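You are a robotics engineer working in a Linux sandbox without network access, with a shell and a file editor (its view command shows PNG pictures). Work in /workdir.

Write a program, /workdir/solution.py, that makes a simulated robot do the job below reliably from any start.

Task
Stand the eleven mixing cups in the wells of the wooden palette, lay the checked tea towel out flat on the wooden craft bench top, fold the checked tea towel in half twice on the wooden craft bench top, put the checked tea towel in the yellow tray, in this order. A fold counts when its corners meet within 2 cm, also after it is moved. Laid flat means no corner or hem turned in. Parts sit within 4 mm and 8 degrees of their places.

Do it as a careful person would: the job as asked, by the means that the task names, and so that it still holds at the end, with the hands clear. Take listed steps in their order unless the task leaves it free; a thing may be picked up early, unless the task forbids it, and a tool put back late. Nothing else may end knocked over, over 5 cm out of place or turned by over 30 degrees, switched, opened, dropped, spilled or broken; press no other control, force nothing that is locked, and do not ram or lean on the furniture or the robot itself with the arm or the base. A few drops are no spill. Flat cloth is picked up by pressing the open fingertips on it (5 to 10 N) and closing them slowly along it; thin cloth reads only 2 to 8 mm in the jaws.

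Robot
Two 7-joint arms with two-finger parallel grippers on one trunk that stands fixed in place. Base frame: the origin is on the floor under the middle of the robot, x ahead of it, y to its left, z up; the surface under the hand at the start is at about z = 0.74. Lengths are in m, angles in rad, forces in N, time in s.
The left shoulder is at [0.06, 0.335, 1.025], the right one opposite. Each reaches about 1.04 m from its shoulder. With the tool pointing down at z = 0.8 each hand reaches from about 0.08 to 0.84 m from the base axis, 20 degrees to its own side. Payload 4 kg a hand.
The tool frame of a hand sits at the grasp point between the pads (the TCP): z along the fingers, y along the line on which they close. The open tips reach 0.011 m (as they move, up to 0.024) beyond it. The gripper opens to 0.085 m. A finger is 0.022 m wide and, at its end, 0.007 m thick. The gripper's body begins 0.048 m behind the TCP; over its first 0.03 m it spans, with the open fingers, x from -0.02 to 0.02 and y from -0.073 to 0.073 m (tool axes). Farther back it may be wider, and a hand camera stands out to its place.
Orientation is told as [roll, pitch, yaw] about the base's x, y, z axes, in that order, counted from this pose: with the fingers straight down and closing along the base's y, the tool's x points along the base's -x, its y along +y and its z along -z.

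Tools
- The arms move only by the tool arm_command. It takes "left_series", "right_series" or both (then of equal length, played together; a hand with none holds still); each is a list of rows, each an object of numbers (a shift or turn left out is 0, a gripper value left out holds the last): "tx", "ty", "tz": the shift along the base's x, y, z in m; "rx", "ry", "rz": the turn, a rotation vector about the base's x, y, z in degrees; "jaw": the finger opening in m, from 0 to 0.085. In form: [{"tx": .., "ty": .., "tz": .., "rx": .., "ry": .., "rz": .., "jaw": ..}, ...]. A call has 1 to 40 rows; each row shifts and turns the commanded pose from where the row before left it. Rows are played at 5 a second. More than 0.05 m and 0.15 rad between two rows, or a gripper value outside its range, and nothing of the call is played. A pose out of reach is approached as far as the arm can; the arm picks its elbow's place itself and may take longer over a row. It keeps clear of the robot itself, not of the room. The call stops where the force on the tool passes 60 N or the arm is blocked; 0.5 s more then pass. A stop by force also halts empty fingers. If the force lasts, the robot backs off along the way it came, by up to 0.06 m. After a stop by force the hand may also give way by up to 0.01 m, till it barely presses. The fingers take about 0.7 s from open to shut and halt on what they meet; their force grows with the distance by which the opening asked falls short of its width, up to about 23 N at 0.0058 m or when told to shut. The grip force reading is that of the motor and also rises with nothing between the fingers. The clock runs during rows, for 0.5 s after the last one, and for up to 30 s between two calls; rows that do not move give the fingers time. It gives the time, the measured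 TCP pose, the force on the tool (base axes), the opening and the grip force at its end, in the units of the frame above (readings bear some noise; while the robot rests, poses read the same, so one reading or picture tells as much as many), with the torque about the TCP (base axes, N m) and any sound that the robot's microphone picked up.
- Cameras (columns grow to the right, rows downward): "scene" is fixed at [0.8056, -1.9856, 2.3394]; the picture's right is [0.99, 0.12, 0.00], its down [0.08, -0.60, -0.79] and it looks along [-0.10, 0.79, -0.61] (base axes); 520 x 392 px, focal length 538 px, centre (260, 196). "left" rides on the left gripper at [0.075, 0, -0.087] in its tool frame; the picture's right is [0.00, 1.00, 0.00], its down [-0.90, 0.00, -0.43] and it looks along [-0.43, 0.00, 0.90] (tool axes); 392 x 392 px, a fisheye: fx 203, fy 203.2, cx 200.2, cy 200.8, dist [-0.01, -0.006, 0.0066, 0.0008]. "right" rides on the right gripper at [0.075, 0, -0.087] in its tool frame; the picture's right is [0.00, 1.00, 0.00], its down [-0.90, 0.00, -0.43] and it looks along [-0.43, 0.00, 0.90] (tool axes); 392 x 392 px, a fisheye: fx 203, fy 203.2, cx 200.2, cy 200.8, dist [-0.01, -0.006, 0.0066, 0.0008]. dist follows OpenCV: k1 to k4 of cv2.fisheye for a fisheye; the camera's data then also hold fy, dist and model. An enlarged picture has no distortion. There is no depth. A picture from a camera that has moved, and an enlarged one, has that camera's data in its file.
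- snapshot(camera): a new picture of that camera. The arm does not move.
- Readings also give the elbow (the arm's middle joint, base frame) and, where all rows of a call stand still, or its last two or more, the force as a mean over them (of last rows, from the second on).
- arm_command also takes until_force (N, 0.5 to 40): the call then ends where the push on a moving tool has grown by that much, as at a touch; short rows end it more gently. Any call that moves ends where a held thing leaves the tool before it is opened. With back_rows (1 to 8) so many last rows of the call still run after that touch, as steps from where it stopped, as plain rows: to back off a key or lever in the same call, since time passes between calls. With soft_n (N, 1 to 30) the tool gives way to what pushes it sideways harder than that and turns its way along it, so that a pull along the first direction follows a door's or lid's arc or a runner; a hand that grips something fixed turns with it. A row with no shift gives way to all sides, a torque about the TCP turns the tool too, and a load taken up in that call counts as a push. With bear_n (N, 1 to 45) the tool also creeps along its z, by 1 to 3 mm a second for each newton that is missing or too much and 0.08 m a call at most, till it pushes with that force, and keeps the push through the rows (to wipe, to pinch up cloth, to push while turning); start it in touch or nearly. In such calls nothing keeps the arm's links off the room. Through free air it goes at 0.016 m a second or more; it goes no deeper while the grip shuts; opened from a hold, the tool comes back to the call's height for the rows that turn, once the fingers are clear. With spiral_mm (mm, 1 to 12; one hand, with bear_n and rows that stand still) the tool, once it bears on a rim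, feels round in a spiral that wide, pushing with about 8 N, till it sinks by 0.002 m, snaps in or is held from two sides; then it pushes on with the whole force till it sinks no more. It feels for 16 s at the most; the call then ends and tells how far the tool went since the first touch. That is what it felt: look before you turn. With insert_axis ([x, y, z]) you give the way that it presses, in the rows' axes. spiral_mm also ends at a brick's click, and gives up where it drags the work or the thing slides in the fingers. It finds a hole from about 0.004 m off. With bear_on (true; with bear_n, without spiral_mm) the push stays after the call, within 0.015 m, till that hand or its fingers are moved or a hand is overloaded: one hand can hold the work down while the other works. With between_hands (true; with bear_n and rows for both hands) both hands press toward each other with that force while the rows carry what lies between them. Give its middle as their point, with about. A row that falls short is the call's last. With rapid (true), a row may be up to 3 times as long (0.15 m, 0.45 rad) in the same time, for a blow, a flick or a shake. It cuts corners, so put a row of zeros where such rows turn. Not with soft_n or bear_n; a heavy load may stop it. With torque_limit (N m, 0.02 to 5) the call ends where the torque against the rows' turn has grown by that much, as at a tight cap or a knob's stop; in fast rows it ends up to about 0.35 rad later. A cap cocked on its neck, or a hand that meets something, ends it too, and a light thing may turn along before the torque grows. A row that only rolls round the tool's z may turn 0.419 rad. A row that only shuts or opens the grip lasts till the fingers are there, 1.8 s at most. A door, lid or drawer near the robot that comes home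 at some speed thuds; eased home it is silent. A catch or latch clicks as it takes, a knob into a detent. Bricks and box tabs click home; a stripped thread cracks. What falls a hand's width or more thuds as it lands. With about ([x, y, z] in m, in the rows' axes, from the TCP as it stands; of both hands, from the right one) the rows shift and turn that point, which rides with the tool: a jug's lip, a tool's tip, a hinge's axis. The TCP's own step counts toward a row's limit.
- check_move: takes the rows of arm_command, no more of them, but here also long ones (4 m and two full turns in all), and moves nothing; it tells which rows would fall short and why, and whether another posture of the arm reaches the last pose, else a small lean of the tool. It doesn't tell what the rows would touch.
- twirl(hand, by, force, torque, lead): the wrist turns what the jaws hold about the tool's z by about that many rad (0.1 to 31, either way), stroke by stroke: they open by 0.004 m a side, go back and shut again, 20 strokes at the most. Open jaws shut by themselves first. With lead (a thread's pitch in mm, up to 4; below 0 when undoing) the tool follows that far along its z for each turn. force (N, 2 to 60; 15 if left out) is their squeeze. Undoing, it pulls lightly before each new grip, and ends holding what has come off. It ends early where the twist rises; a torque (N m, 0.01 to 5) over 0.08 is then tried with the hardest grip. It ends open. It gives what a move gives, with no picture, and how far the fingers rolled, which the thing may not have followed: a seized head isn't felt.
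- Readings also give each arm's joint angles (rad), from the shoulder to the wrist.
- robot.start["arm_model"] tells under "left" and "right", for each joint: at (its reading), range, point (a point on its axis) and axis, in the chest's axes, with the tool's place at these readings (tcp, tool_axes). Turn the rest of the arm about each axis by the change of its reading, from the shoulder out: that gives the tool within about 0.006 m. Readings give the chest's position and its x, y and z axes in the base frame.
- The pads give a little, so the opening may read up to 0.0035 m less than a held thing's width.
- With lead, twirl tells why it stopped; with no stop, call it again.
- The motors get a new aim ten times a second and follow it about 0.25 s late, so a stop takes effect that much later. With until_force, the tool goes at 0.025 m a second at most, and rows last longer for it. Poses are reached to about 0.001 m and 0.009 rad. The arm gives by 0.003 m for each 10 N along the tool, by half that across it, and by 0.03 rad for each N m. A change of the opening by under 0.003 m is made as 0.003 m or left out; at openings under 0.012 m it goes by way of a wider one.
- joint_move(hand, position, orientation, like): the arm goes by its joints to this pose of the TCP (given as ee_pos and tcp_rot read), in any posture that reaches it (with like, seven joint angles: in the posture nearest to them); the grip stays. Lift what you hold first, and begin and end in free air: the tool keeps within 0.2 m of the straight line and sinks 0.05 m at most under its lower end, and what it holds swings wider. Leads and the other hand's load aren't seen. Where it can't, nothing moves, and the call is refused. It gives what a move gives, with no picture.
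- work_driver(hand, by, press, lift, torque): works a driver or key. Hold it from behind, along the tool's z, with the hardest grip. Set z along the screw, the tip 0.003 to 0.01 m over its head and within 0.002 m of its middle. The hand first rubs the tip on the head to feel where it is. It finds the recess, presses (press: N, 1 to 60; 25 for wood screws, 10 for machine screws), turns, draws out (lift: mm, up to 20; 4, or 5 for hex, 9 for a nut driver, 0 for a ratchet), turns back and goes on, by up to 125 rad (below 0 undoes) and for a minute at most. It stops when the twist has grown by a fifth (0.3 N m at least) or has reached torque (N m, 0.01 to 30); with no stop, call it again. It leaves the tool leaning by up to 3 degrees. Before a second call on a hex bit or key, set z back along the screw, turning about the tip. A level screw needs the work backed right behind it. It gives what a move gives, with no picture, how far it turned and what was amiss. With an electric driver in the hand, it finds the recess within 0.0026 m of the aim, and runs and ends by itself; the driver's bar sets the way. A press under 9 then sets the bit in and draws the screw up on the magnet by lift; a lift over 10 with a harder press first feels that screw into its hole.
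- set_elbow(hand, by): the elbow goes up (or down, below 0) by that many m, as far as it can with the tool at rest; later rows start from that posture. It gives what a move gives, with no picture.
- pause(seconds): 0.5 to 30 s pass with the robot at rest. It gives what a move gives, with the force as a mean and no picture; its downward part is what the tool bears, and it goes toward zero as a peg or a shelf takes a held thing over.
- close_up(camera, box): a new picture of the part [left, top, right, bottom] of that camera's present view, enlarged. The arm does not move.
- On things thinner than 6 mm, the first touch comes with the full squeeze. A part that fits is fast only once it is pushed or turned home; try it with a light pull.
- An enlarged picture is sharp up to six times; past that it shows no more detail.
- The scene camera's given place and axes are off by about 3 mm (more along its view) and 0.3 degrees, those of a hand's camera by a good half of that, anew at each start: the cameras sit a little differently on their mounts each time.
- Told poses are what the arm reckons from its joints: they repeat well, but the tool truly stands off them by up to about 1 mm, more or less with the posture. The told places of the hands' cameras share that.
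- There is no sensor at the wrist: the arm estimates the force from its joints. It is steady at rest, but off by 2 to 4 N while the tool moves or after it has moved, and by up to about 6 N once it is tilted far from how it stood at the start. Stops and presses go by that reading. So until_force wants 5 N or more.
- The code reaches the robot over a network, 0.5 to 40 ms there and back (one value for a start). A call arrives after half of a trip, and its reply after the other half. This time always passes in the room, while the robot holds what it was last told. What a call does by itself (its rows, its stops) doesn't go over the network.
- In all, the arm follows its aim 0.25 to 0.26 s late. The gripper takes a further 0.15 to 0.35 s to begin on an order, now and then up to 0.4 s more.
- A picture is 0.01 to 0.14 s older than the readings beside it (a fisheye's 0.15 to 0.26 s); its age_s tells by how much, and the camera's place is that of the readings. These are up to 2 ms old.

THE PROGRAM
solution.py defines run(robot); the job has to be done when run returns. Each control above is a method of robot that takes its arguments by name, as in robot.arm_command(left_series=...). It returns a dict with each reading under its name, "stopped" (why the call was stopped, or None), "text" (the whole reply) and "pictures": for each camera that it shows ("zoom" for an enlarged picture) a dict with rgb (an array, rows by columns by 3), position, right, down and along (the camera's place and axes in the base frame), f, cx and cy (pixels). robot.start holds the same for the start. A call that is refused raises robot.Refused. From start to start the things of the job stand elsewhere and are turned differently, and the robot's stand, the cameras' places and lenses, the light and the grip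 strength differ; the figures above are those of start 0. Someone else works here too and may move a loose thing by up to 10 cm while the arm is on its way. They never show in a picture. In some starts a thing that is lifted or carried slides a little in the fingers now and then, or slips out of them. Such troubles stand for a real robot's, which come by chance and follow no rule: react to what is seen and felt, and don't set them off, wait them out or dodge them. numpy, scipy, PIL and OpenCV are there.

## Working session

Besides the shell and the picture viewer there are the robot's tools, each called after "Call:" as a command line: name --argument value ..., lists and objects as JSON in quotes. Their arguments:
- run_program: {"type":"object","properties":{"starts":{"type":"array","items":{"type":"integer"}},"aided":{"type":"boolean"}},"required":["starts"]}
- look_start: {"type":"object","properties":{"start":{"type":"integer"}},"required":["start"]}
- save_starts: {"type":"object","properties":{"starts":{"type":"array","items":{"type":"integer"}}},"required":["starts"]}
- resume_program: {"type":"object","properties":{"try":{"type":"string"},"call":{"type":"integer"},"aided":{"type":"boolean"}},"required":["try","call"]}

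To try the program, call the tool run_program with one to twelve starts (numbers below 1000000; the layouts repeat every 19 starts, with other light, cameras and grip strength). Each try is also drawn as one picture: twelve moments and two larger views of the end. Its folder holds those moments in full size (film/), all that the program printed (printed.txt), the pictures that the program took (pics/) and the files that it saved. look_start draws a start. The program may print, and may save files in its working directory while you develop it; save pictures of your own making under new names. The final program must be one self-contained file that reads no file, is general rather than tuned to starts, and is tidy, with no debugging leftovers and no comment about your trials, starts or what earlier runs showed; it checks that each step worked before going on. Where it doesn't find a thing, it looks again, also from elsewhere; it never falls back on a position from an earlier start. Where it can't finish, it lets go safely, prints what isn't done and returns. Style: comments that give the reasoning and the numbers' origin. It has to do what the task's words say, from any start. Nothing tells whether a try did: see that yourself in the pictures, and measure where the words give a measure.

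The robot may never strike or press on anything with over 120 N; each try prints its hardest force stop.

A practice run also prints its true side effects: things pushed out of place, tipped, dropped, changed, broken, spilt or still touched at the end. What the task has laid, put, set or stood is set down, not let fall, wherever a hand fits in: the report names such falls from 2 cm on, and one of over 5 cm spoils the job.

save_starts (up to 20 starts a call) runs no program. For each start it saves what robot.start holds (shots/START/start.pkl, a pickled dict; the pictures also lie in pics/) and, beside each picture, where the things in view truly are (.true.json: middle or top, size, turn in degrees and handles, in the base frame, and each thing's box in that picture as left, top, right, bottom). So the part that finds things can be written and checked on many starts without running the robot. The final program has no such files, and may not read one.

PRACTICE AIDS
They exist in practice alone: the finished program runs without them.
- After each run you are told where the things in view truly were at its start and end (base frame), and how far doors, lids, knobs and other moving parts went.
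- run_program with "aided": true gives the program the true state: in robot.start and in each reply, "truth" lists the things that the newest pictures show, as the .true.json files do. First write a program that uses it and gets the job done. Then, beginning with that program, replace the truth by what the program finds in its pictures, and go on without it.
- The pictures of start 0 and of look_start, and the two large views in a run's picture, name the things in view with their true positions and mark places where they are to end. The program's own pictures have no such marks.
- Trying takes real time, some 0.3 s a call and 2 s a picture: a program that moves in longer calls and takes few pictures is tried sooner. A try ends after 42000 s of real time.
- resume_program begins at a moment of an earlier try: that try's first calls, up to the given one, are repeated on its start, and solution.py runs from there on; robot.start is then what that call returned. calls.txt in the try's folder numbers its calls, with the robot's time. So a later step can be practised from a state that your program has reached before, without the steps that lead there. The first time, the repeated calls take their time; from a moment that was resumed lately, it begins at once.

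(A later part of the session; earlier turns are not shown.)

```bash
cd /workdir; cat src/p8*
```

```text
# ----------------------------------------------------------------------------------------
# Spreading and folding
# ----------------------------------------------------------------------------------------

SMOOTHING = 0.07  # rolls out a hem that is tucked under by half of that
FOLD_DRAG = 0.10  # how much further the hands go than the hanging halves are long
PACKET_Z = CLOTH_Z + 3 * LAYER
FLAT_MISFIT = 0.18  # at a corner; one with its very tip turned in has 0.28 or more
TALL_TIP = 0.005  # by parallax, which shows two thirds of a tip's height
CORNER_GAP = 0.019  # the 2 cm allowed, less what the measure falls short
TIME_LIMIT = 3000   # s; the job takes about 750 s, and folding afresh 400 s more


def lies_flat(view, misfit):
    """Whether all of the towel shows, each corner has its pattern and each hem its full length."""
    if not view.is_open:
        return False
    points = np.array([corner.point for corner in view.outer_corners])
    sides = np.sort(np.linalg.norm(np.roll(points, -1, axis=0) - points, axis=1))
    short = np.max(np.repeat([TOWEL_WIDTH, TOWEL_LENGTH], 2) - sides)
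    log('sides', view.share, sides, [round(corner.misfit, 2) for corner in view.outer_corners])  # DEV
    return short < misfit / 20 and max(corner.misfit for corner in view.outer_corners) < misfit


def first_in_reach(hands, options):
    """The first set of grips that the hands can take."""
    return next(filter(hands.can_pinch, options), None)


def hem_grips(hem):
    """The ways to take a hem's ends with the arms uncrossed. For a hem that runs away from the
    robot, the arm on its side of the lane has the most room at the near end."""
    chord, middle = hem.ends[0].point - hem.ends[1].point, hem.ends[0].point + hem.ends[1].point
    order = 1 if chord[1] - 0.3 * np.sign(middle[1]) * chord[0] > 0 else -1
    # A short stretch ends before the corner, so that its second end needs no inset.
    insets = CORNER_INSET, np.clip(hem.length - CORNER_INSET - LEAST_SPAN, 0, CORNER_INSET)
    for step in (order, -order):
        grips = [Grip.on_corner(*hold) for hold in zip(HANDS, hem.ends[::step], insets[::step])]
        apart = grips[0].point - grips[1].point
        if apart[1] > -0.3 * hem.length and np.linalg.norm(apart) > LEAST_SPAN - 0.005:
            yield grips


def way_to_lay(grips):
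    """The way that leaves the same side of the towel up, so that the held hem falls forward."""
    left, right = grips
    return 1 if cross(left.point - right.point, left.inward + right.inward) > 0 else -1


def lay_by_hem(hands, hem, grips, over_edge=False):
    """Hung by one hem, the towel falls open, and it is then drawn on to the bench. All of it
    comes to lie flat but for the hem in the hands."""
    left, right = grips
    way = 1 if over_edge else way_to_lay(grips)
    span = max(np.linalg.norm(left.point - right.point) - 0.004, LEAST_SPAN)
    # Where the hands hold only a part of the hem, the rest needs room beyond its second end.
    rest_side = np.sign((hem.ends[1].point - hem.ends[0].point) @ (left.point - right.point))
    hands.track = hands.lane.place(TOWEL_WIDTH)[1] - rest_side * hem.flat * (TOWEL_LENGTH - hem.length) / 3
    log('== by hem', round(span,3), way, [(g.opening, g.flap) for g in grips])  # DEV
    hands.pinch(grips)
    if left.flap and right.flap:
        hands.hang(way, span)
    else:  # a crumpled end may hide any length of hem
        span = hands.stretch(way)
    depth = TOWEL_WIDTH if span > TOWEL_WIDTH - 0.02 else TOWEL_LENGTH
    if over_edge:
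        hands.draw_over_edge(span, depth)
    beyond = depth / 2 + SMOOTHING - max(left.flap, right.flap)
    hands.lay(way, span, depth, hands.lane.place(depth)[0] + way * beyond)


def lay_afresh(hands, view, misses=0, side=0):
    """Lay the towel by its best hem within reach, or after a miss by the next best; returns
    whether there is one. To open a corner it goes over the bench's edge, if possible with the
    same side up (1) or the other (-1)."""
    options = [(hem, grips) for hem in view.hems[misses % 3:] for grips in hem_grips(hem)]
    if side:  # else a short hem turns the towel by a quarter, and then a long one can go either way
        options.sort(key=lambda option: (not view.is_whole(option[0]),
                                         (way_to_lay(option[1]) != side) * option[0].length))
    for hem, grips in options:
        if hands.can_pinch(grips):
            lay_by_hem(hands, hem, grips, side and view.is_whole(hem))
            return True
    return False


def smooth(hands, view, flat):
    """Slide a nearly flat towel by the hem that lies best, so that the opposite one trails and
    rolls out; unlike a pinch, this leaves no crease. Returns whether it could be done."""
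    if view.share < 0.62:
        return False
    for hem in view.hems:
        if not hem.flat or abs(hem.ends[0].hems[0][1]) < 0.9:
            continue
        breadth, depth = (TOWEL_LENGTH, TOWEL_WIDTH)[::1 if hem.length > 6.2 * CHECK else -1]
        along, across = hem.ends[0].hems
        square = np.array([[0, np.sign(along[1])], [np.sign(across[0]), 0]])
        goal = hands.lane.place(depth) - np.array([breadth, depth]) / 2 @ square
        if hem.length < breadth - 0.01:  # it must be laid again, which is easiest where it is
            goal[1] = hem.ends[0].point[1]
        pull = (hem.ends[0].point - goal) @ square[1]
        if flat and pull < 0:
            continue
        if not flat:
            goal -= max(SMOOTHING - 0.01 - pull, 0) * square[1]
        along = unit(hem.ends[1].point - hem.ends[0].point)
        turn = np.transpose([along, unit(across - across @ along * along)]) @ square
        grips = first_in_reach(hands, (
            [replace(grip, travel=goal + (grip.point - hem.ends[0].point) @ turn - grip.point)
             for grip in grips] for grips in hem_grips(hem)))
        if grips and goal[0] > hands.lane.edge_x:
            log('== smooth', round(hem.length/CHECK,1), goal - hem.ends[0].point)  # DEV
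            shifts = np.array([grip.travel for grip in grips])
            hands.slide(grips, shifts / 2 - 0.025 * square[0], shifts)
            return True
    return False


def take_heap(hands, view, misses):
    """By the tip that most likely is a corner, or after a miss by the next best."""
    def merit(tip):
        jut = tip.point - view.centre
        trailed = 0 if untouched else -jut @ hands.drawn
        return 0.3 * tip.real - 0.15 * tip.misfit + np.linalg.norm(jut) + trailed

    log('== unravel', misses)  # DEV
    # The heap as it was found hides its corners up to 6 cm in from its tips. A narrow pinch
    # takes only the top layer, so that the rest can fall open, but it may miss.
    untouched = hands.drawn is None
    opening = PLEAT_OPENING + 0.015 * (misses % 2)
    options = [[Grip.on_tip(hand, tip, unit(view.centre - tip.point), 0.09 if untouched else 0.05, opening)]
               for tip in sorted(view.corners, key=merit, reverse=True)
               for hand in (HANDS if tip.point[1] > view.centre[1] else HANDS[::-1])]
    grips = first_in_reach(hands, options[misses % 6 // 2 * 2:] + options)
    if not grips:
        raise Trouble("no tip of the towel is within reach")
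    hands.rest(OTHER[grips[0].hand])
    hands.pinch(grips)


def unravel(hands):
    """Make the towel in one hand show a hem. Its lowest point is a corner, and stretched
    between the hand and that corner it drops two more corners, with their hems. If it hangs
    too short for two hands, it is put down, to be taken by that corner next."""
    (first,) = hands.held
    start, end = hands.trail(first)
    try:
        tips = hands.look((start + end) / 2, 0.33).corners
    except OutOfSight:
        tips = []
    tips.sort(key=lambda tip: tip.point @ unit(end - start) - 0.05 * tip.real)
    options = [Grip.on_tip(OTHER[first], tip, tip.inward, 0.055 - 0.01 * tip.real) for tip in tips[:2]]
    grips = first_in_reach(hands, ([grip] for grip in options if np.linalg.norm(
        at_height(grip.point, BENCH_Z) - hands.tip(first)) > LEAST_SPAN))
    if grips:
        hands.pinch(grips)
        hands.track = hands.lane.middle[1]
        hands.lay(1, hands.stretch(1), TOWEL_WIDTH, hands.lane.middle[0] + 0.13)
    else:
        log('== short', len(tips))  # DEV
        hands.rest(OTHER[first])
        hands.put_down(first)


def recover(hands):
    """After a failed step, free the hands. Returns whether the towel had to be put down."""
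    for hand in sorted(hands.held, key=hands.arms.opening):
        if hands.arms.opening(hand) < 0.0005 or len(hands.held) == 2 or hands.tip(hand)[2] < BENCH_Z + 0.05:
            hands.let_go([hand])
    hanging = list(hands.held)
    for hand in hanging:
        hands.rest(OTHER[hand])
        hands.put_down(hand)
    for hand in filter(hands.arms.is_contorted, HANDS):
        log('FLIPPED', hand)  # DEV
        with suppress(Trouble):
            hands.arms.shift([hand], z=0.08)
        hands.arms.go_home(hand)
    return bool(hanging)


def spread(hands):
    """Get the towel flat and into its place, and return the view of it."""
    misses = slides = mendings = 0
    pressed = False
    while hands.arms.time < TIME_LIMIT and misses < 12:
        try:
            if recover(hands):
                misses = 0
            view = hands.look()
            raised = [corner for corner in view.corners
                      if corner.real and view.shortfall(corner.point) > 0.0047]
            if view.is_open and raised and not pressed:
                pressed = True
                for corner in raised:
                    hands.press_tip(corner)
                continue
            # The very tip of a corner may keep a crease that no laying takes out.
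            flat = lies_flat(view, FLAT_MISFIT + np.interp(mendings, [0, 5, 8], [0, 0.07, 0.2]))
            if flat:
                depth = sum(view.box.size) - view.box.leftward[1]
                if np.linalg.norm(view.centre - hands.lane.place(depth)) < 0.03 or slides > 2:
                    return view
            else: dev_budget()  # DEV
            slides += 1
            if (flat or slides <= 1 + view.is_open) and smooth(hands, view, flat):
                continue
            slides, pressed = 0, False
            # A picture does not tell to which side a tip is turned in, so the sides take turns.
            if not lay_afresh(hands, view, misses, view.is_open * (-1) ** mendings):
                take_heap(hands, view, misses)
                unravel(hands)
            misses, mendings = 0, mendings + view.is_open
        except Trouble as trouble:
            report(trouble)
            misses += 1
    raise Trouble("the towel does not lie flat")


def strip_place(lane):
    """Where the middle of the first fold belongs: clear of the bench's edge and the board, and
    no further to the right than the left hand can bring the corners in the second fold."""
    return np.array([max(lane.edge_x + 0.035, 0.385), max(lane.right_y + 0.033 + TOWEL_WIDTH / 2, -0.04)])


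def harmless_orders(hands, view, ends):
    """The orders in which the left and right hand may take the ends of the first fold. A tip
    that stands up gets tucked in if its half goes below, so the tallest is to go on top."""
    heights = np.array([hands.tip_height(view, corner, corner.point, 0.25) for corner in view.outer_corners])
    dev_tips(view, heights)  # DEV
    heights -= heights.min()
    sides = np.sign([cross(corner.point - ends[1], ends[0] - ends[1]) for corner in view.outer_corners])
    below = {order: heights[sides != order].max() for order in (1, -1)}
    log('  below', below)  # DEV
    return [ends[::order] for order in below if below[order] < max(TALL_TIP, below[-order] + 0.001)]


def fold_once(hands, sheet, particular):
    """Lift the towel by its short centre line, so that its halves hang against each other, and
    lay them down together towards the robot. No hem is touched, and the pinched ridge becomes
    the fold. Returns the strip's top layer, or None if the towel must first lie otherwise."""
    ends = np.array([sheet.find((TOWEL_LENGTH / 2, across)) for across in (0.04, TOWEL_WIDTH - 0.04)])
    way, hanging = direction(180), TOWEL_LENGTH / 2 - 0.4 * PLEAT_OPENING
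    end = strip_place(hands.lane) - 0.017 * way  # the ridge tips forwards by that much
    start = end - (hanging + FOLD_DRAG) * way
    # It is turned square right before the robot, where both arms have reach to spare.
    lifting = [((end[0] + 0.12, 0.0), hanging + 0.035, 0, share) for share in np.linspace(0, 1, 5)]
    lifting.append((start, hanging + 0.035, 10))
    # The way sets out shallow, so that the hems are brushed backwards as they touch and do not buckle.
    laying = [(start + 0.02 * way, hanging + 0.006, 10), (start + 0.08 * way, hanging - 0.025, 10),
              (end - 0.05 * way, 0.03), (end - 0.03 * way, 0.018), (end, 0.018)]
    # Twisted jaws shift the halves along the fold. That makes up for the shear of the weave, and
    # in advance for half of what the inner layer gains in the second fold.
    twist = np.degrees(np.arcsin(np.clip((INNER_GAIN / 2 - 0.9 * sheet.shear) / PLEAT_OPENING, -0.4, 0.4)))
    log('== fold 1', round(sheet.view.box.angle), 'shear', round(1000 * sheet.shear, 1), 'twist', round(twist)); log_towel('flat')  # DEV
    orders = harmless_orders(hands, sheet.view, ends) if particular else [ends, ends[::-1]]
    ridge = hands.plan_ridge(orders, PLEAT_OPENING, way, lifting + laying, twist)
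    if not ridge:
        return None
    hands.pinch(ridge.grips)
    hands.carry(ridge, lifting)
    hands.carry(ridge, laying)
    hands.leave(ridge)
    # The far half lies on top. Counted from its other end, a hem's pattern is reversed.
    senses = [np.sign(direction(bearing(axis) + ridge.turn) @ (-1, 1)) for axis in sheet.axes]
    return replace(sheet, stripes=sheet.stripes * senses, size=sheet.size / (2, 1))


def slanted(point, height, heading, lean, towards, opening=0.0):
    """The pose whose fingers lean towards a bearing, with the tip of the one on the left of the
    heading at a point, and its lowest edge at a height over the bench."""
    axes = tool_axes(tool_pose(np.zeros(3), heading, lean, towards))
    edge = np.abs(axes[2, :2]) @ (FINGER_WIDTH / 2, FINGER_THICKNESS)
    tip = (0.0, -opening / 2, tip_length(opening))
    return tool_pose(at_height(point, BENCH_Z + height + edge), heading, lean, towards, tip)


class EdgeHold:
    """Both hands at the left edge of the folded towel. A pinch from above would shift its layers
    against each other, so they take it by its faces."""

    def __init__(self, hands, view, depth, thickness):
        self.hands, self.arms, self.thickness = hands, hands.arms, thickness
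        self.near_left, self.far_left = view.square_corner(-1, 1), view.square_corner(1, 1)
        self.grips = {"left": self.far_left + (-0.026, -depth), "right": self.near_left + (0.028, -0.024)}

    def do(self):
        """Take the edge, move it and leave it; returns whether the hands kept hold of it."""
        try:
            self.take_loop()
            self.take_corners()
            self.move()
        except Trouble as trouble:
            report(trouble)
            self.back_out()
            return False
        self.leave()
        return True

    def raised(self, gap):
        """The right hand's pose with the near left corner this far off the bench."""
        return slanted(self.grips["right"] - (0.008, 0), gap + self.thickness, 90, 35, 0)

    def take_loop(self):
        """The first fold is a loop 1 cm high, so that one slanting finger gets under it."""
        arms, opening = self.arms, 0.03

        def wedge(back, width, height=0.0005):
            lower_tip = self.grips["right"] - (back + width * direction(35)[0], 0)
            return slanted(lower_tip, height, 90, 35, 0, width)

        waiting = slanted(self.near_left + (0.12, 0.06), 0.07, 20, 40, -90, 0.06)
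        arms.move({"left": waiting, "right": wedge(0.016, opening, 0.06)},
                  jaw={"left": 0.06, "right": opening}, rapid=True)
        arms.raise_elbow("left", 0.025)  # the slanting hand brings it further out than any other step
        arms.move({"right": [wedge(0.016, opening), wedge(0, opening)]}, step=0.008)
        for width in (0.6 * opening, 0.2 * opening):  # the lower finger stays on the bench
            with suppress(Slipped):  # a loop that gives way in the jaws may be told as lost
                arms.move({"right": wedge(0, width + 0.0024)}, jaw=width)
        arms.set_jaws(["right"], 0, 0)
        arms.move({"right": self.raised(0.031)}, step=0.012)
        log('  loop', arms.opening('right')); hand_shot(arms, 'left', 'lift', (100, 130, 340, 370))  # DEV
        self.hands.check_hold(0.0013, ["right"])

    def take_corners(self):
        """Only right below the other hand is the edge off the bench. There the left hand puts a
        finger in, and with that finger's low side ahead it ploughs along to the far corners."""
        arms, grip, opening = self.arms, self.grips["left"], 0.02 + self.thickness
        inside = self.near_left + (0.025, -0.034)
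        entry = [slanted(inside + shift, height, 42, 45, -95, 0.06) for shift, height in (
            ((0.03, 0.074), 0.03), ((0.004, 0.046), 0.002), ((0.0, 0.0), 0.002))]
        arms.move({"left": entry[:2]}, step=0.02)
        arms.move({"left": entry[2]}, step=0.01)
        hand_shot(arms, 'left', 'in', (90, 130, 330, 370)); log('  in', arms.force('left'), arms.force('right'))  # DEV
        first = inside + 0.055 * unit(grip - inside)
        arms.move({"left": slanted(first, 0.002, 15, 50, -90, 0.045), "right": self.raised(0.014)},
                  jaw={"left": [0.055, 0.05, 0.045]}, step=0.008)
        arms.move({"left": [slanted(grip - (back, 0), 0.002, heading, 50, -90, opening)
                            for back, heading in ((0.034, 10), (0.0, 0))]},
                  jaw=np.linspace(0.045, opening, 4)[1:], step=0.008)
        hand_shot(arms, 'left', 'end', (90, 130, 330, 370))  # DEV
        widths = np.linspace(opening, 0, 5)
        with suppress(Slipped):
            arms.move({"left": [slanted(grip, 0.002, 0, 50, -90, width) for width in widths]}, jaw=widths[1:])
        arms.set_jaws(["left"], 0)
        hand_shot(arms, 'left', 'shut', (90, 130, 330, 370)); log('  corners', [arms.opening(h) for h in HANDS]); log_towel()  # DEV
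        self.hands.check_hold(0.0013, HANDS)

    def back_out(self):
        """After a miss, each hand draws its fingers out the way they point, the left one first."""
        arms = self.arms
        for hand in HANDS:
            lifted = shifted(arms.aim[hand], z=0.012)
            back = shifted(lifted, *-0.06 * tool_axes(lifted)[:, 2])
            arms.move({hand: [lifted] * 4 + [back]}, jaw=max(arms.opening(hand), 0.03), step=0.01)
            arms.shift([hand], y=0.1 * (hand == "left"), z=0.06)
        self.hands.rest("left")


class PageTurn(EdgeHold):
    """The second fold: the strip's left half is turned over like a page."""

    def __init__(self, hands, view):
        super().__init__(hands, view, 0.034, 0.01)
        # The grips' mirror images, less what the cloth gains as it falls out of the jaws.
        self.goals = {"left": view.square_corner(1, -1) + (-0.029, 0.044),
                      "right": view.square_corner(-1, -1) + (0.017, 0.030)}
        # The edge is taut once the hands are 5 mm further apart than their grips were.
        taut = self.goals["left"][0] - (self.grips["left"] - self.grips["right"])[0] - 0.005
        self.goals["right"][0] = max(self.goals["right"][0], taut)
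        log('== fold 2', self.near_left, self.far_left, view.square_corner(-1, -1), view.square_corner(1, -1))  # DEV

    def move(self):
        """The arc stays well under the page's width, or it would pull the lower half along. The
        right hand rolls round with the fold, and the left one ends as far over as it reaches."""
        paths = {hand: [] for hand in HANDS}
        for share, height, left_lean, right_lean, right_heading in (
                (0.12, 0.045, 42, 25, 55), (0.5, 0.10, 20, 5, 0),
                (0.85, 0.055, 3, 5, -63), (1, 0.011, -5, 5, -90)):
            left, right = (self.grips[hand] + share * (self.goals[hand] - self.grips[hand]) for hand in HANDS)
            poses = [slanted(left, height, 0, left_lean + more, -90) for more in range(0, 25, 5)]
            paths["left"].append(next((pose for pose in poses if in_reach("left", pose)), poses[-1]))
            paths["right"].append(slanted(right, height + 0.005, right_heading, right_lean, 0))
        self.arms.move(paths, step=0.016)
        hand_shot(self.arms, 'left', 'over', (60, 80, 340, 360)); log('  over', [self.arms.opening(h) for h in HANDS], [self.arms.force(h) for h in HANDS]); log_towel()  # DEV

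    def leave(self):
        """Each hand is drawn off outwards, which lays down the cloth that stood in its jaws. The
        right one opens wide on its way, since the loop springs open and may stay caught."""
        arms = self.arms
        arms.set_jaws(HANDS, 0.016)
        left = arms.aim["left"] + (0, 0, 0, 0, -6, 0)  # it leans, being at the end of its reach
        arms.move({"left": [shifted(left, y=-0.028, z=0.012), shifted(left, y=-0.033, z=0.1)],
                   "right": [shifted(arms.aim["right"], x=-0.047, z=0.012),
                             shifted(arms.aim["right"], x=-0.052, z=0.1)]}, jaw={"right": 0.04}, step=0.012)
        hand_shot(arms, 'right', 'left', (60, 80, 340, 360)); log_towel('left')  # DEV
        arms.shift(["left"], y=0.15, z=0.1)
        self.hands.rest("left")


class Carry(EdgeHold):
    """The folded towel is drawn low over the rim of the tray, which stands next to it: if it
    hung, its hems would curl under as they land."""

    def __init__(self, hands, view):
        # The last fold is two loops in one another, 2 cm high, and the jaws must get past both.
        super().__init__(hands, view, 0.045, 0.02)
        # The right hand needs room to draw off, and the left edge gains as it falls out of the jaws.
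        self.shift = hands.lane.tray.centre - view.box.centre + (0.003, -0.005)
        log('== carry')  # DEV

    def move(self):
        """The hands keep leaning, since bending the towel at their tips shifts its layers."""
        length, way = np.linalg.norm(self.shift), unit(self.shift)
        paths = {hand: [] for hand in HANDS}
        for distance, height, left_lean, right_lean in (
                (0.015, 0.025, 42, 35), (0.06, 0.05, 32, 30), (length - 0.08, 0.05, 22, 25),
                (length - 0.02, 0.03, 17, 15), (length, 0.019, 15, 10)):
            left, right = (self.grips[hand] + distance * way for hand in HANDS)
            paths["left"].append(slanted(left, height, 0, left_lean, -90))
            paths["right"].append(slanted(right, height + 0.005, 90, right_lean, 0))
        self.arms.move({h: p[:3] for h, p in paths.items()}, step=0.02); paths = {h: p[3:] for h, p in paths.items()}  # DEV
        hand_shot(self.arms, 'left', 'over', (60, 80, 340, 360)); hand_shot(self.arms, 'right', 'over', (60, 80, 340, 360)); log('  drawn', [self.arms.opening(h) for h in HANDS], [self.arms.force(h) for h in HANDS]); log_towel('over')  # DEV
        self.arms.move(paths, step=0.02)
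        log_towel('laid')  # DEV

    def leave(self):
        """Each hand is drawn off outwards, and is above the rim before it gets there."""
        left, right = (self.arms.aim[hand] for hand in HANDS)
        self.arms.set_jaws(HANDS, 0.035)
        self.arms.move({"left": [shifted(left, y=0.04, z=0.025), shifted(left, y=0.06, z=0.09)],
                        "right": [shifted(right, x=-0.035, z=0.022), shifted(right, x=-0.05, z=0.09)]},
                       step=0.015)
        hand_shot(self.arms, 'right', 'left', (60, 80, 340, 360))  # DEV
        self.arms.shift(["right"], y=-0.2, z=0.05)


def fold_again(hands, strip):
    """Check the first fold and make the second. Returns the packet's top layer."""
    middle = strip_place(hands.lane) + (TOWEL_LENGTH / 4, 0)
    for _ in range(3):
        strip = strip.seen_in(hands.look(middle, 0.33, CLOTH_Z + LAYER))
        if not strip.fills_its_size() or strip.least_gap() > CORNER_GAP:
            raise Trouble("the corners of the first fold do not meet")
        if np.linalg.norm(strip.view.centre - middle) > 0.03 or abs(strip.axes[1, 0]) > 0.14:
            raise Trouble("the once folded towel is out of its place")
        if PageTurn(hands, strip.view).do():
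            # The corner that is now on top is the one diagonally opposite to the strip's.
            packet = replace(strip, stripes=-strip.stripes, size=strip.size / (1, 2))
            return packet.seen_in(hands.look(middle - (0, TOWEL_WIDTH / 4), 0.3, PACKET_Z))
    raise Trouble("the hands do not get hold of the folded edge")
```

```bash
cd /workdir; cat src/p6* src/p9*
```

```text
# ----------------------------------------------------------------------------------------
# Seeing the towel
#
# It measures 8 x 6 checks. A pink stripe runs along two sides of every check, and stripes
# are red where they cross. So one corner has a stripe along both its hems, the opposite
# one along neither, and the other two along one hem each.
# ----------------------------------------------------------------------------------------

CHECK, STRIPE = 0.0488, 0.0145
TOWEL_LENGTH, TOWEL_WIDTH = 8 * CHECK, 6 * CHECK
TOWEL_DIAGONAL = np.hypot(TOWEL_LENGTH, TOWEL_WIDTH)
LAYER = 0.002
CLOTH_Z = BENCH_Z + LAYER
# The pattern's misfit is 0.06 to 0.13 at a flat corner and up to 0.2 at a wavy one. Where a
# fold only looks like a corner, it is 0.22 or more.
REAL_MISFIT = 0.21
INNER_GAIN = 0.01  # in the second fold the outer layer goes that much further round


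def stripe_at(distance):
    """1 on a stripe and 0 off it, at this distance from a striped hem; blurred like a picture."""
    off_middle = np.abs(wrap(distance - STRIPE / 2, period=CHECK))
    return np.clip(0.5 + (STRIPE / 2 - off_middle) / 0.004, 0.0, 1.0)


@dataclass
class Corner:
    """A point that juts out of the towel's outline."""
    point: np.ndarray
    hems: np.ndarray  # unit vectors along its two sides
    stripes: tuple    # for each, 1 if it sets out across a stripe, and -1 if across white
    misfit: float     # how unlike a real, flat corner it looks

    @property
    def real(self):
        return self.misfit < REAL_MISFIT

    @property
    def inward(self):
        return unit(self.hems.sum(axis=0))

    def facing(self, point):
        """The same corner, with that hem first which leads towards a point."""
        order = 1 if (self.hems[0] - self.hems[1]) @ (point - self.point) > 0 else -1
        return Corner(self.point, self.hems[::order], self.stripes[::order], self.misfit)


@dataclass
class Hem:
    """A stretch of hem by which the towel can be lifted."""
    ends: tuple  # as corners that face each other; the first one is real
    length: float

    @property
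    def flat(self):
        return self.ends[1].real


class TowelView(TopView):
    """A top view with the towel picked out."""

    def __init__(self, pictures, low, high, edge_x, z=CLOTH_Z):
        super().__init__(pictures, low, high, z, 0.001)
        usable = self.seen & (self.xy[..., 0] > edge_x)
        usable &= self.brightness > np.median(self.brightness[usable]) - 0.95  # no grippers
        # Wood is no more red than yellow; the squares are by 0.8, or by 0.5 when blurred.
        squares = opened(usable & (self.redness - self.yellowness > 0.35), 2)
        if self.area(squares) < STRIPE ** 2:
            raise OutOfSight("the towel is not in sight")
        # The cloth next to the red squares shows what its colours are in this light.
        beside = usable & (cv2.dilate(squares.astype(np.uint8), disc(12)) > 0)
        beside &= ~squares
        cloth_level = np.percentile(self.yellowness[beside], 35)
        paleness = np.clip((cloth_level + 0.145 - self.yellowness) / 0.12, 0.0, 1.0)
        pale = usable & (paleness > 0.5)
        pale &= self.redness > np.percentile(self.redness[beside & pale], 15) - 0.17  # not green
        pale = opened(pale | squares, 2)
        self.cloth = ndimage.binary_fill_holes(largest_part(closed(pale, 2), squares))
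        self.bare = usable & (paleness < 0.5)
        self.cover = cv2.GaussianBlur(np.float32(~self.bare | self.cloth), (0, 0), 1.5)
        # 0 for white, 1 for pink and 2 for red: the number of stripes at each place.
        white = np.percentile(self.redness[self.cloth], 25)
        self.stripes = np.interp(self.redness - white, [0.0, 0.165, 0.8], [0, 1, 2])
        self.edge = self.outline(self.cloth)
        self.centre = self.xy[self.cloth].mean(axis=0)
        self.cut_off = self.sample(ndimage.distance_transform_edt(self.seen), self.edge) < 6

    @cached_property
    def corners(self):
        """The sharp points of the outline, those most like a real corner first."""
        edge = ndimage.gaussian_filter1d(self.edge, 2.0, axis=0, mode="wrap")
        ahead, behind = np.roll(edge, -18, axis=0) - edge, np.roll(edge, 18, axis=0) - edge
        angles = np.degrees(np.arctan2(cross(ahead.T, behind.T), (ahead * behind).sum(axis=1)))
        angles %= 360
        sharpest = angles == ndimage.minimum_filter1d(angles, 25, mode="wrap")
        sharpest &= ~self.cut_off
        found = [self.match_corner(edge[i], bearing(ahead[i]), bearing(ahead[i]) + angles[i])
                 for i in np.flatnonzero(sharpest & (angles < max(135, angles.min() + 15)))]
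        if not found:
            raise OutOfSight("no tip of the towel shows")
        return sorted(found, key=lambda corner: corner.misfit)

    def shortfall(self, point):
        """How near the outline comes to a point."""
        return np.linalg.norm(self.edge - point, axis=1).min()

    def tip_height(self, corner, other):
        """How high a corner's tip stands over the plane, by its parallax between this view and another."""
        reaches, slants = [], []
        for view in self, other:
            offsets = view.edge - corner.point
            offsets = offsets[np.linalg.norm(offsets, axis=1) < 0.04]
            if len(offsets) < 3:
                raise OutOfSight("a corner of the towel does not show")
            reaches.append(np.sort(offsets @ -corner.inward)[-3:].mean())
            slants.append((view.eye[:2] - corner.point) @ corner.inward / (view.eye[2] - view.z))
        return np.diff(reaches).item() / np.diff(slants).item()

    def match_pattern(self, guess, u, v, depth, phase=0.0):
        """Fit a patch of the pattern, and any bare bench beside it, near a guess. Its points
        lie u and v along the guess's hems, and `depth` inside the cloth's edge."""
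        on_cloth, by_hem = depth > 0.002, (depth < 0.01) & (u + v < 0.045) & (depth.min() < 0)
        cover = np.clip(0.5 + depth[by_hem] / 0.004, 0.0, 1.0)
        pattern = stripe_at(guess.stripes[0] * (u + phase)) + stripe_at(guess.stripes[1] * v)

        def placed(fit):
            hems = direction([bearing(hem) for hem in guess.hems] + fit[2:4]).T
            return guess.point + fit[:2], hems

        def misfits(fit):
            point, hems = placed(fit)
            xy = point + (np.stack([u, v], axis=1) * (1 + fit[4:])) @ hems
            return np.concatenate([
                (self.sample(self.stripes, xy) - pattern)[on_cloth] / np.sqrt(on_cloth.sum()),
                (self.sample(self.cover, xy[by_hem]) - cover) / np.sqrt(2 * by_hem.sum() + 1),
                # Cloth shears and wrinkles a little, but hardly stretches.
                [0.4 * hems[0] @ hems[1], *fit[4:]]])

        best = least_squares(misfits, np.zeros(6), x_scale=[0.002, 0.002, 4, 4, 0.05, 0.05],
                             max_nfev=20, ftol=1e-3)
        return Corner(*placed(best.x), guess.stripes, float(np.linalg.norm(best.fun)))

    def match_corner(self, point, first, second):
        """The kind of corner that best fits a point of the outline whose sides run at these
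        bearings."""
        u, v = np.mgrid[-0.009:0.075:0.003, -0.009:0.075:0.003]
        u, v = u[u + v < 0.105], v[u + v < 0.105]
        square = direction((first + second) / 2 + np.array([-45, 45])).T
        corner = min((self.match_pattern(Corner(point, square, stripes, 0), u, v, np.minimum(u, v))
                      for stripes in itertools.product((1, -1), repeat=2)),
                     key=lambda match: match.misfit)
        # The pattern fits a corner whose very tip is turned in, but the outline stops short.
        corner.misfit += 15 * max(self.shortfall(corner.point) - 0.005, 0)
        if not corner.real:
            corner.point, corner.hems = point, direction([first, second]).T
        return corner

    def follow_hem(self, corner):
        """Follow a real corner's first hem, half a check at a time, as far as the pattern fits,
        and yield the stretches that end beside the bare bench. If nothing lies across the hem,
        the one to the crumpled tip at its other end comes last."""
        u, v = (grid.ravel() for grid in np.mgrid[-0.058:-0.003:0.003, 0.003:0.058:0.003])
        length, stride = 1.5 * CHECK, CHECK / 2
        end = replace(corner, point=corner.point + length * corner.hems[0])
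        while length < TOWEL_LENGTH - stride / 2:
            guess = replace(end, point=end.point + stride * end.hems[0])
            match = self.match_pattern(guess, u, v, v, length + stride)
            if match.misfit > 0.3 or np.linalg.norm(match.point - guess.point) > 0.008:
                break
            end, length = match, length + stride
            beside, within = [[-0.005, -0.01], [-0.03, -0.01]], [[-0.006, 0.006]]
            if end.real and self.is_bare(end.point + beside @ end.hems) \
                    and not self.is_bare(end.point + within @ end.hems):
                yield Hem((corner, replace(end, hems=end.hems * [[-1], [1]])), length)
        for tip in self.corners:
            chord = tip.point - corner.point
            distance = np.linalg.norm(chord)
            if not tip.real and length < distance < TOWEL_LENGTH + 0.02 \
                    and chord @ corner.hems[0] > distance * np.cos(np.radians(14)):
                beside = np.linspace(corner.point, tip.point, 10) - 0.02 * corner.hems[1]
                if length > 0.6 * distance or self.is_bare(beside):
                    yield Hem((corner, tip), distance)

    @cached_property
    def box(self):
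        return Rectangle.around(self.edge)

    def square_corner(self, *signs):
        """Where two sides meet if the towel lies square to the base; the signs of x and y tell
        which corner. The sides are taken 3 cm from it, because its tip may be round."""
        inner = max(self.box.corners, key=lambda corner: corner @ signs) - 0.03 * np.array(signs)
        offsets = (self.edge - inner) * signs
        bands = [self.edge[(offsets[:, axis] > 0) & (np.abs(offsets[:, 1 - axis]) < 0.012), axis]
                 for axis in (0, 1)]
        if min(map(len, bands)) < 10:
            raise OutOfSight("a corner of the towel does not show")
        return np.array([np.median(band) for band in bands])

    @cached_property
    def outer_corners(self):
        """The corners nearest to those of the box: near right, far right, far left, near left."""
        points = sorted(self.box.corners, key=lambda point: bearing(point - self.box.centre))
        return [min(self.corners, key=lambda corner, point=point: np.linalg.norm(corner.point - point))
                for point in points]

    @property
    def share(self):
        """How much of the towel's area it covers."""
        return self.area(self.cloth) / (TOWEL_LENGTH * TOWEL_WIDTH)

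    @property
    def is_open(self):
        """Whether no more than a small corner can be turned in."""
        return bool(self.share > 0.967)

    def is_bare(self, points):
        return self.sample(self.cover, points).mean() < 0.25

    def is_whole(self, hem):
        end = hem.ends[1]
        return hem.flat and self.is_bare(end.point + [[-0.01, 0.01], [-0.01, 0.03]] @ end.hems)

    @cached_property
    def hems(self):
        """The best first: a whole hem, else the longest; a crumpled end counts against it."""
        def merit(hem):
            quality = 1 + 2 * self.is_whole(hem) - sum(end.misfit for end in hem.ends)
            return hem.length + CHECK * hem.flat * quality

        found = [hem for corner in self.corners if corner.real for along in corner.hems
                 for hem in self.follow_hem(corner.facing(corner.point + along))]
        return sorted(found, key=merit, reverse=True)


@dataclass
class TopLayer:
    """The uppermost layer of the flat or folded towel. A place on it is counted from one of its
    corners, along the long hem and along the short one."""
    view: TowelView
    axes: np.ndarray
    stripes: np.ndarray  # as those of a corner
    size: np.ndarray

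    @classmethod
    def of_flat(cls, view):
        corner = min(view.outer_corners, key=lambda corner: corner.misfit)
        axes = view.box.axes * np.sign(view.box.axes @ (view.centre - corner.point))[:, None]
        stripes = corner.facing(corner.point + axes[0]).stripes
        return cls(view, axes, np.array(stripes), np.array([TOWEL_LENGTH, TOWEL_WIDTH]))

    def seen_in(self, view):
        """The same layer in a new view, with its corner at the far right."""
        left = view.box.leftward[0]
        return replace(self, view=view, axes=np.array([direction(bearing(left) + 90), left]))

    def find(self, place):
        """Where a place lies, by the phase of the stripes in the check around it. The outline
        alone would be misled by wrinkles, and by lower layers that stick out."""
        view = self.view
        guess = view.centre + (place - self.size / 2) @ self.axes
        local = (view.xy[view.cloth] - guess) @ self.axes.T
        weights = view.stripes[view.cloth] * (np.abs(local).max(axis=1) < CHECK / 2)
        wave = weights @ np.exp(2j * np.pi * (local + place - self.stripes * STRIPE / 2) / CHECK)
        return guess + np.angle(wave) / (2 * np.pi) * CHECK @ self.axes

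    @cached_property
    def frame(self):
        """The affine map that best takes places to points: its two axes, and its origin."""
        places = np.array(list(itertools.product(
            *(np.linspace(0.04, side - 0.04, round(side / CHECK)) for side in self.size))))
        return np.linalg.lstsq(at_height(places, 1), [self.find(place) for place in places], rcond=None)[0]

    @property
    def shear(self):
        """How far the weave is pulled out of square. Folded about a short line of the pattern,
        the towel's lower half ends that much to the left of the upper one, as seen from the fold."""
        along, across, _ = self.frame
        return -TOWEL_LENGTH * along @ across * np.sign(cross(along, across))

    @property
    def corner(self):
        return Corner(self.frame[2], self.axes, tuple(self.stripes), 0.0)

    def outline(self):
        """That of all layers, as places on this one."""
        return (self.view.edge - self.frame[2]) @ np.linalg.inv(self.frame[:2])

    def least_gap(self):
        """How near the four corners of the once folded towel can come in the second fold. A
        lower layer that lies askew or is longer shows in the outline. One that is shorter has
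        the missing length in a bulge at the fold, there and back."""
        u, v = self.outline().T
        by_hem = (u > 0.005) & (u < 0.04)
        sides = [np.median(v[by_hem & (side * (v - TOWEL_WIDTH / 2) > 0)]) for side in (-1, 1)]
        skew = sum(sides) - TOWEL_WIDTH
        longer = max(-np.median(u[(np.abs(v - across) < 0.02) & (u < 0.1)])
                     for across in (0.035, TOWEL_WIDTH - 0.035))
        shorter = 2 * (u.max() - self.size[0] - LAYER)
        log('  strip longer', round(longer * 1000, 1), 'shorter', round(shorter * 1000, 1), 'skew', round(skew * 1000, 1))  # DEV
        return max(shorter, np.hypot(longer, max(abs(skew), abs(skew - INNER_GAIN))))

    def corner_gap(self, height):
        """How far apart the four corners of the twice folded towel lie. The longer layers show
        in the outline. The lowest one may be shorter and hidden, but its corner is the mirror
        image of the top one in the second fold. The top one is at a height over it."""
        outline = self.outline()
        u, v = outline.T
        # A corner ends 1 to 2 mm short of where its hems would meet.
        top, longest = 0.0015 + np.array([(0, 0), (u[v < 0.04].min(), v[u < 0.04].min())])
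        jutting = outline[np.argmin(outline @ direction([22, 45, 68]), axis=0)]
        on_fold = (v > 0.75 * self.size[1]) & (u > 0.015) & (u < 0.15)
        slope, width = np.polyfit(u[on_fold], v[on_fold], 1)
        mirrored = slope * TOWEL_WIDTH, 2 * width - TOWEL_WIDTH + 0.007  # the loop takes that up
        lowest = np.clip(mirrored, longest, (max(u.max() - self.size[0], longest[0]), np.inf))
        points = np.vstack([at_height(top, height), at_height(jutting, 1.5 * LAYER), at_height(lowest, 0)])
        log('  layers', (points[:, :2] * 1000).round().tolist())  # DEV
        return np.linalg.norm(points[:, None] - points, axis=-1).max()

    def fills_its_size(self):
        """Layers that miss each other by 2 cm make the towel 1 cm larger if they lie in line,
        and widen the box around it if they lie askew."""
        view = self.view
        sides = np.sqrt(12 * np.linalg.eigvalsh(np.cov(view.xy[view.cloth].T)))  # of a rectangle
        body, box = sides - sorted(self.size), np.sort(view.box.size) - sorted(self.size)
        dev_gap(view, body, box)  # DEV
        return np.abs(body).max() < 0.009 and box.max() < 0.022
# ----------------------------------------------------------------------------------------
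# The job
# ----------------------------------------------------------------------------------------

STEPS = STAND, SPREAD, FOLD, PUT_AWAY = ("stand the cups in the wells", "lay the towel out flat",
                                         "fold the towel twice", "put the towel in the tray")


class TowelJob:
    """The tray is slid aside to make room for the flat towel, and put back afterwards."""

    def __init__(self, eyes, board, edge_x, done):
        self.eyes, self.done = eyes, done
        eyes.arms.move({"right": resting_pose("right", 90)}, rapid=True)
        tray, _ = find_tray(eyes)
        self.lane = Lane(edge_x, board.corners[:, 1].max(), tray)
        self.hands = ClothHands(eyes, self.lane)
        self.tray_home = tray
        # The hands need 0.08 m beside the flat towel; at first the whole lane may be only 0.26 m wide.
        left_y = self.lane.place(TOWEL_WIDTH)[1] + TOWEL_LENGTH / 2 + 0.08
        spare = max(left_y + TRAY_SIZE[1] / 2 - tray.centre[1], 0)
        self.tray_aside = Rectangle(tray.centre + [0, spare], 0.0, TRAY_SIZE)

    def may_start_afresh(self):
        return self.eyes.arms.time < TIME_LIMIT - 500

    def move_tray(self, goal):
        recover(self.hands)
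        self.hands.rest("right")
        tray, _ = find_tray(self.eyes, self.lane.tray.centre)
        self.lane.tray = slide_tray(self.eyes, tray, goal)

    def check_folds(self, packet):
        """A fold that is amiss cannot be mended. Only if there is no time to spread the towel
        afresh is it put away as it is."""
        self.done.discard(FOLD)
        # Seen aslant from behind, a tip that stands up juts out beyond the layers below it.
        corner = packet.corner
        standing = self.hands.tip_height(packet.view, corner, corner.point + (0.2, 0.05) @ corner.hems, 0.2)
        gap = packet.corner_gap(3 * LAYER + max(standing, 0))
        log('RESULT standing', round(1000 * standing, 1), 'flat', round(1000 * packet.corner_gap(3 * LAYER), 1), 'est', round(1000 * gap, 1))  # DEV
        if DEV.get('lenient'): gap = 0 if packet.corner_gap(3 * LAYER) < 0.035 else gap  # DEV
        if packet.fills_its_size() and gap < CORNER_GAP:
            self.done.add(FOLD)
        elif self.may_start_afresh():
            raise Trouble("the corners of the folded towel do not meet")

    def look_in_tray(self):
        tray = self.lane.tray
        view = self.hands.look(tray.centre, 0.3, TRAY_FLOOR_Z + 4 * LAYER)
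        log('in tray by', tray.outside(view.edge).max(), view.box.centre - tray.centre)  # DEV
        if tray.outside(view.edge).max() > 0:
            raise Trouble("the towel is not all in the tray")
        return view

    def put_away(self, packet):
        for _ in range(3):
            # The slanting left hand needs 0.12 m between the towel and the tray.
            view = packet.view
            beside = [view.box.centre[0], view.edge[:, 1].max() + 0.12 + TRAY_SIZE[1] / 2]
            self.move_tray(Rectangle(np.array(beside), 0.0, TRAY_SIZE))
            packet = packet.seen_in(self.hands.look(view.centre, 0.3, PACKET_Z))
            if Carry(self.hands, packet.view).do():
                break
            packet = packet.seen_in(self.hands.look(view.centre, 0.3, PACKET_Z))
            self.check_folds(packet)
        self.check_folds(packet.seen_in(self.look_in_tray()))
        self.move_tray(self.tray_home)
        self.look_in_tray()
        self.done.add(PUT_AWAY)

    def spread_and_fold_once(self):
        """If the hands cannot fold the towel well as it lies, it is laid again by its best hem.
        That is a long one, and then either half can go on top."""
        for particular in (True, True, False):
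            self.done.discard(SPREAD)
            view = spread(self.hands)
            log('FLAT')  # DEV
            if lies_flat(view, FLAT_MISFIT + 0.07):
                self.done.add(SPREAD)
            strip = fold_once(self.hands, TopLayer.of_flat(view), particular)
            if strip:
                return strip
            log('== NO PLAN')  # DEV
            lay_afresh(self.hands, view)
        raise Trouble("the two hands find no room on the flat towel")

    def attempt(self):
        self.done.discard(FOLD)
        self.move_tray(self.tray_aside)
        packet = fold_again(self.hands, self.spread_and_fold_once())
        self.check_folds(packet)
        self.put_away(packet)

    def do(self):
        for _ in range(10):
            try:
                self.attempt()
                return
            except Trouble as trouble:
                if not self.may_start_afresh():
                    print(f"Leaving the towel, because {trouble}.")
                    break
                report(trouble)
        self.done.discard(FOLD)
        self.move_tray(self.tray_home)


def withdraw(arms):
    """Set down whatever a hand may still hold, let go and clear the bench."""
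    for hand in HANDS:
        try:
            if arms.opening(hand) > 0.0005 and arms.readings[f"{hand}_gripper_force"] > 5:
                height = arms.aim[hand][2] - BENCH_Z - tip_length(0.0)
                arms.shift([hand], z=0.01 - height, until_force=8)
                arms.set_jaws([hand], arms.opening(hand) + 0.012)
            arms.shift([hand], z=max(BENCH_Z + 0.2 - arms.aim[hand][2], 0.0))
        except Trouble as trouble:
            print(f"The {hand} hand stays where it is, because {trouble}.")


def run(robot):
    eyes = Eyes(Arms(robot))
    done = set()
    try:
        for hand in reversed(HANDS):
            eyes.arms.go_home(hand)
            eyes.balance(hand)
        eyes.arms.move({"left": resting_pose("left")}, rapid=True)
        cups = CupJob(eyes)
        cups.do()
        dev_cups_result(eyes, cups)  # DEV
        done.add(STAND)
        towel = TowelJob(eyes, cups.board, cups.edge_x, done)
        DEV['towel'] = towel  # DEV
        towel.do()
        towel.hands.rest("left")
        done.discard(STAND)
        cups.do()  # the swinging towel may have brushed one
        dev_cups_result(eyes, cups)  # DEV
        done.add(STAND)
    except Trouble as trouble:
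        print(f"Stopping, because {trouble}.")
        log('STOP', trouble)  # DEV
        withdraw(eyes.arms)
    for step in STEPS:
        print(f"{'Done' if step in done else 'NOT done'}: {step}.")
```

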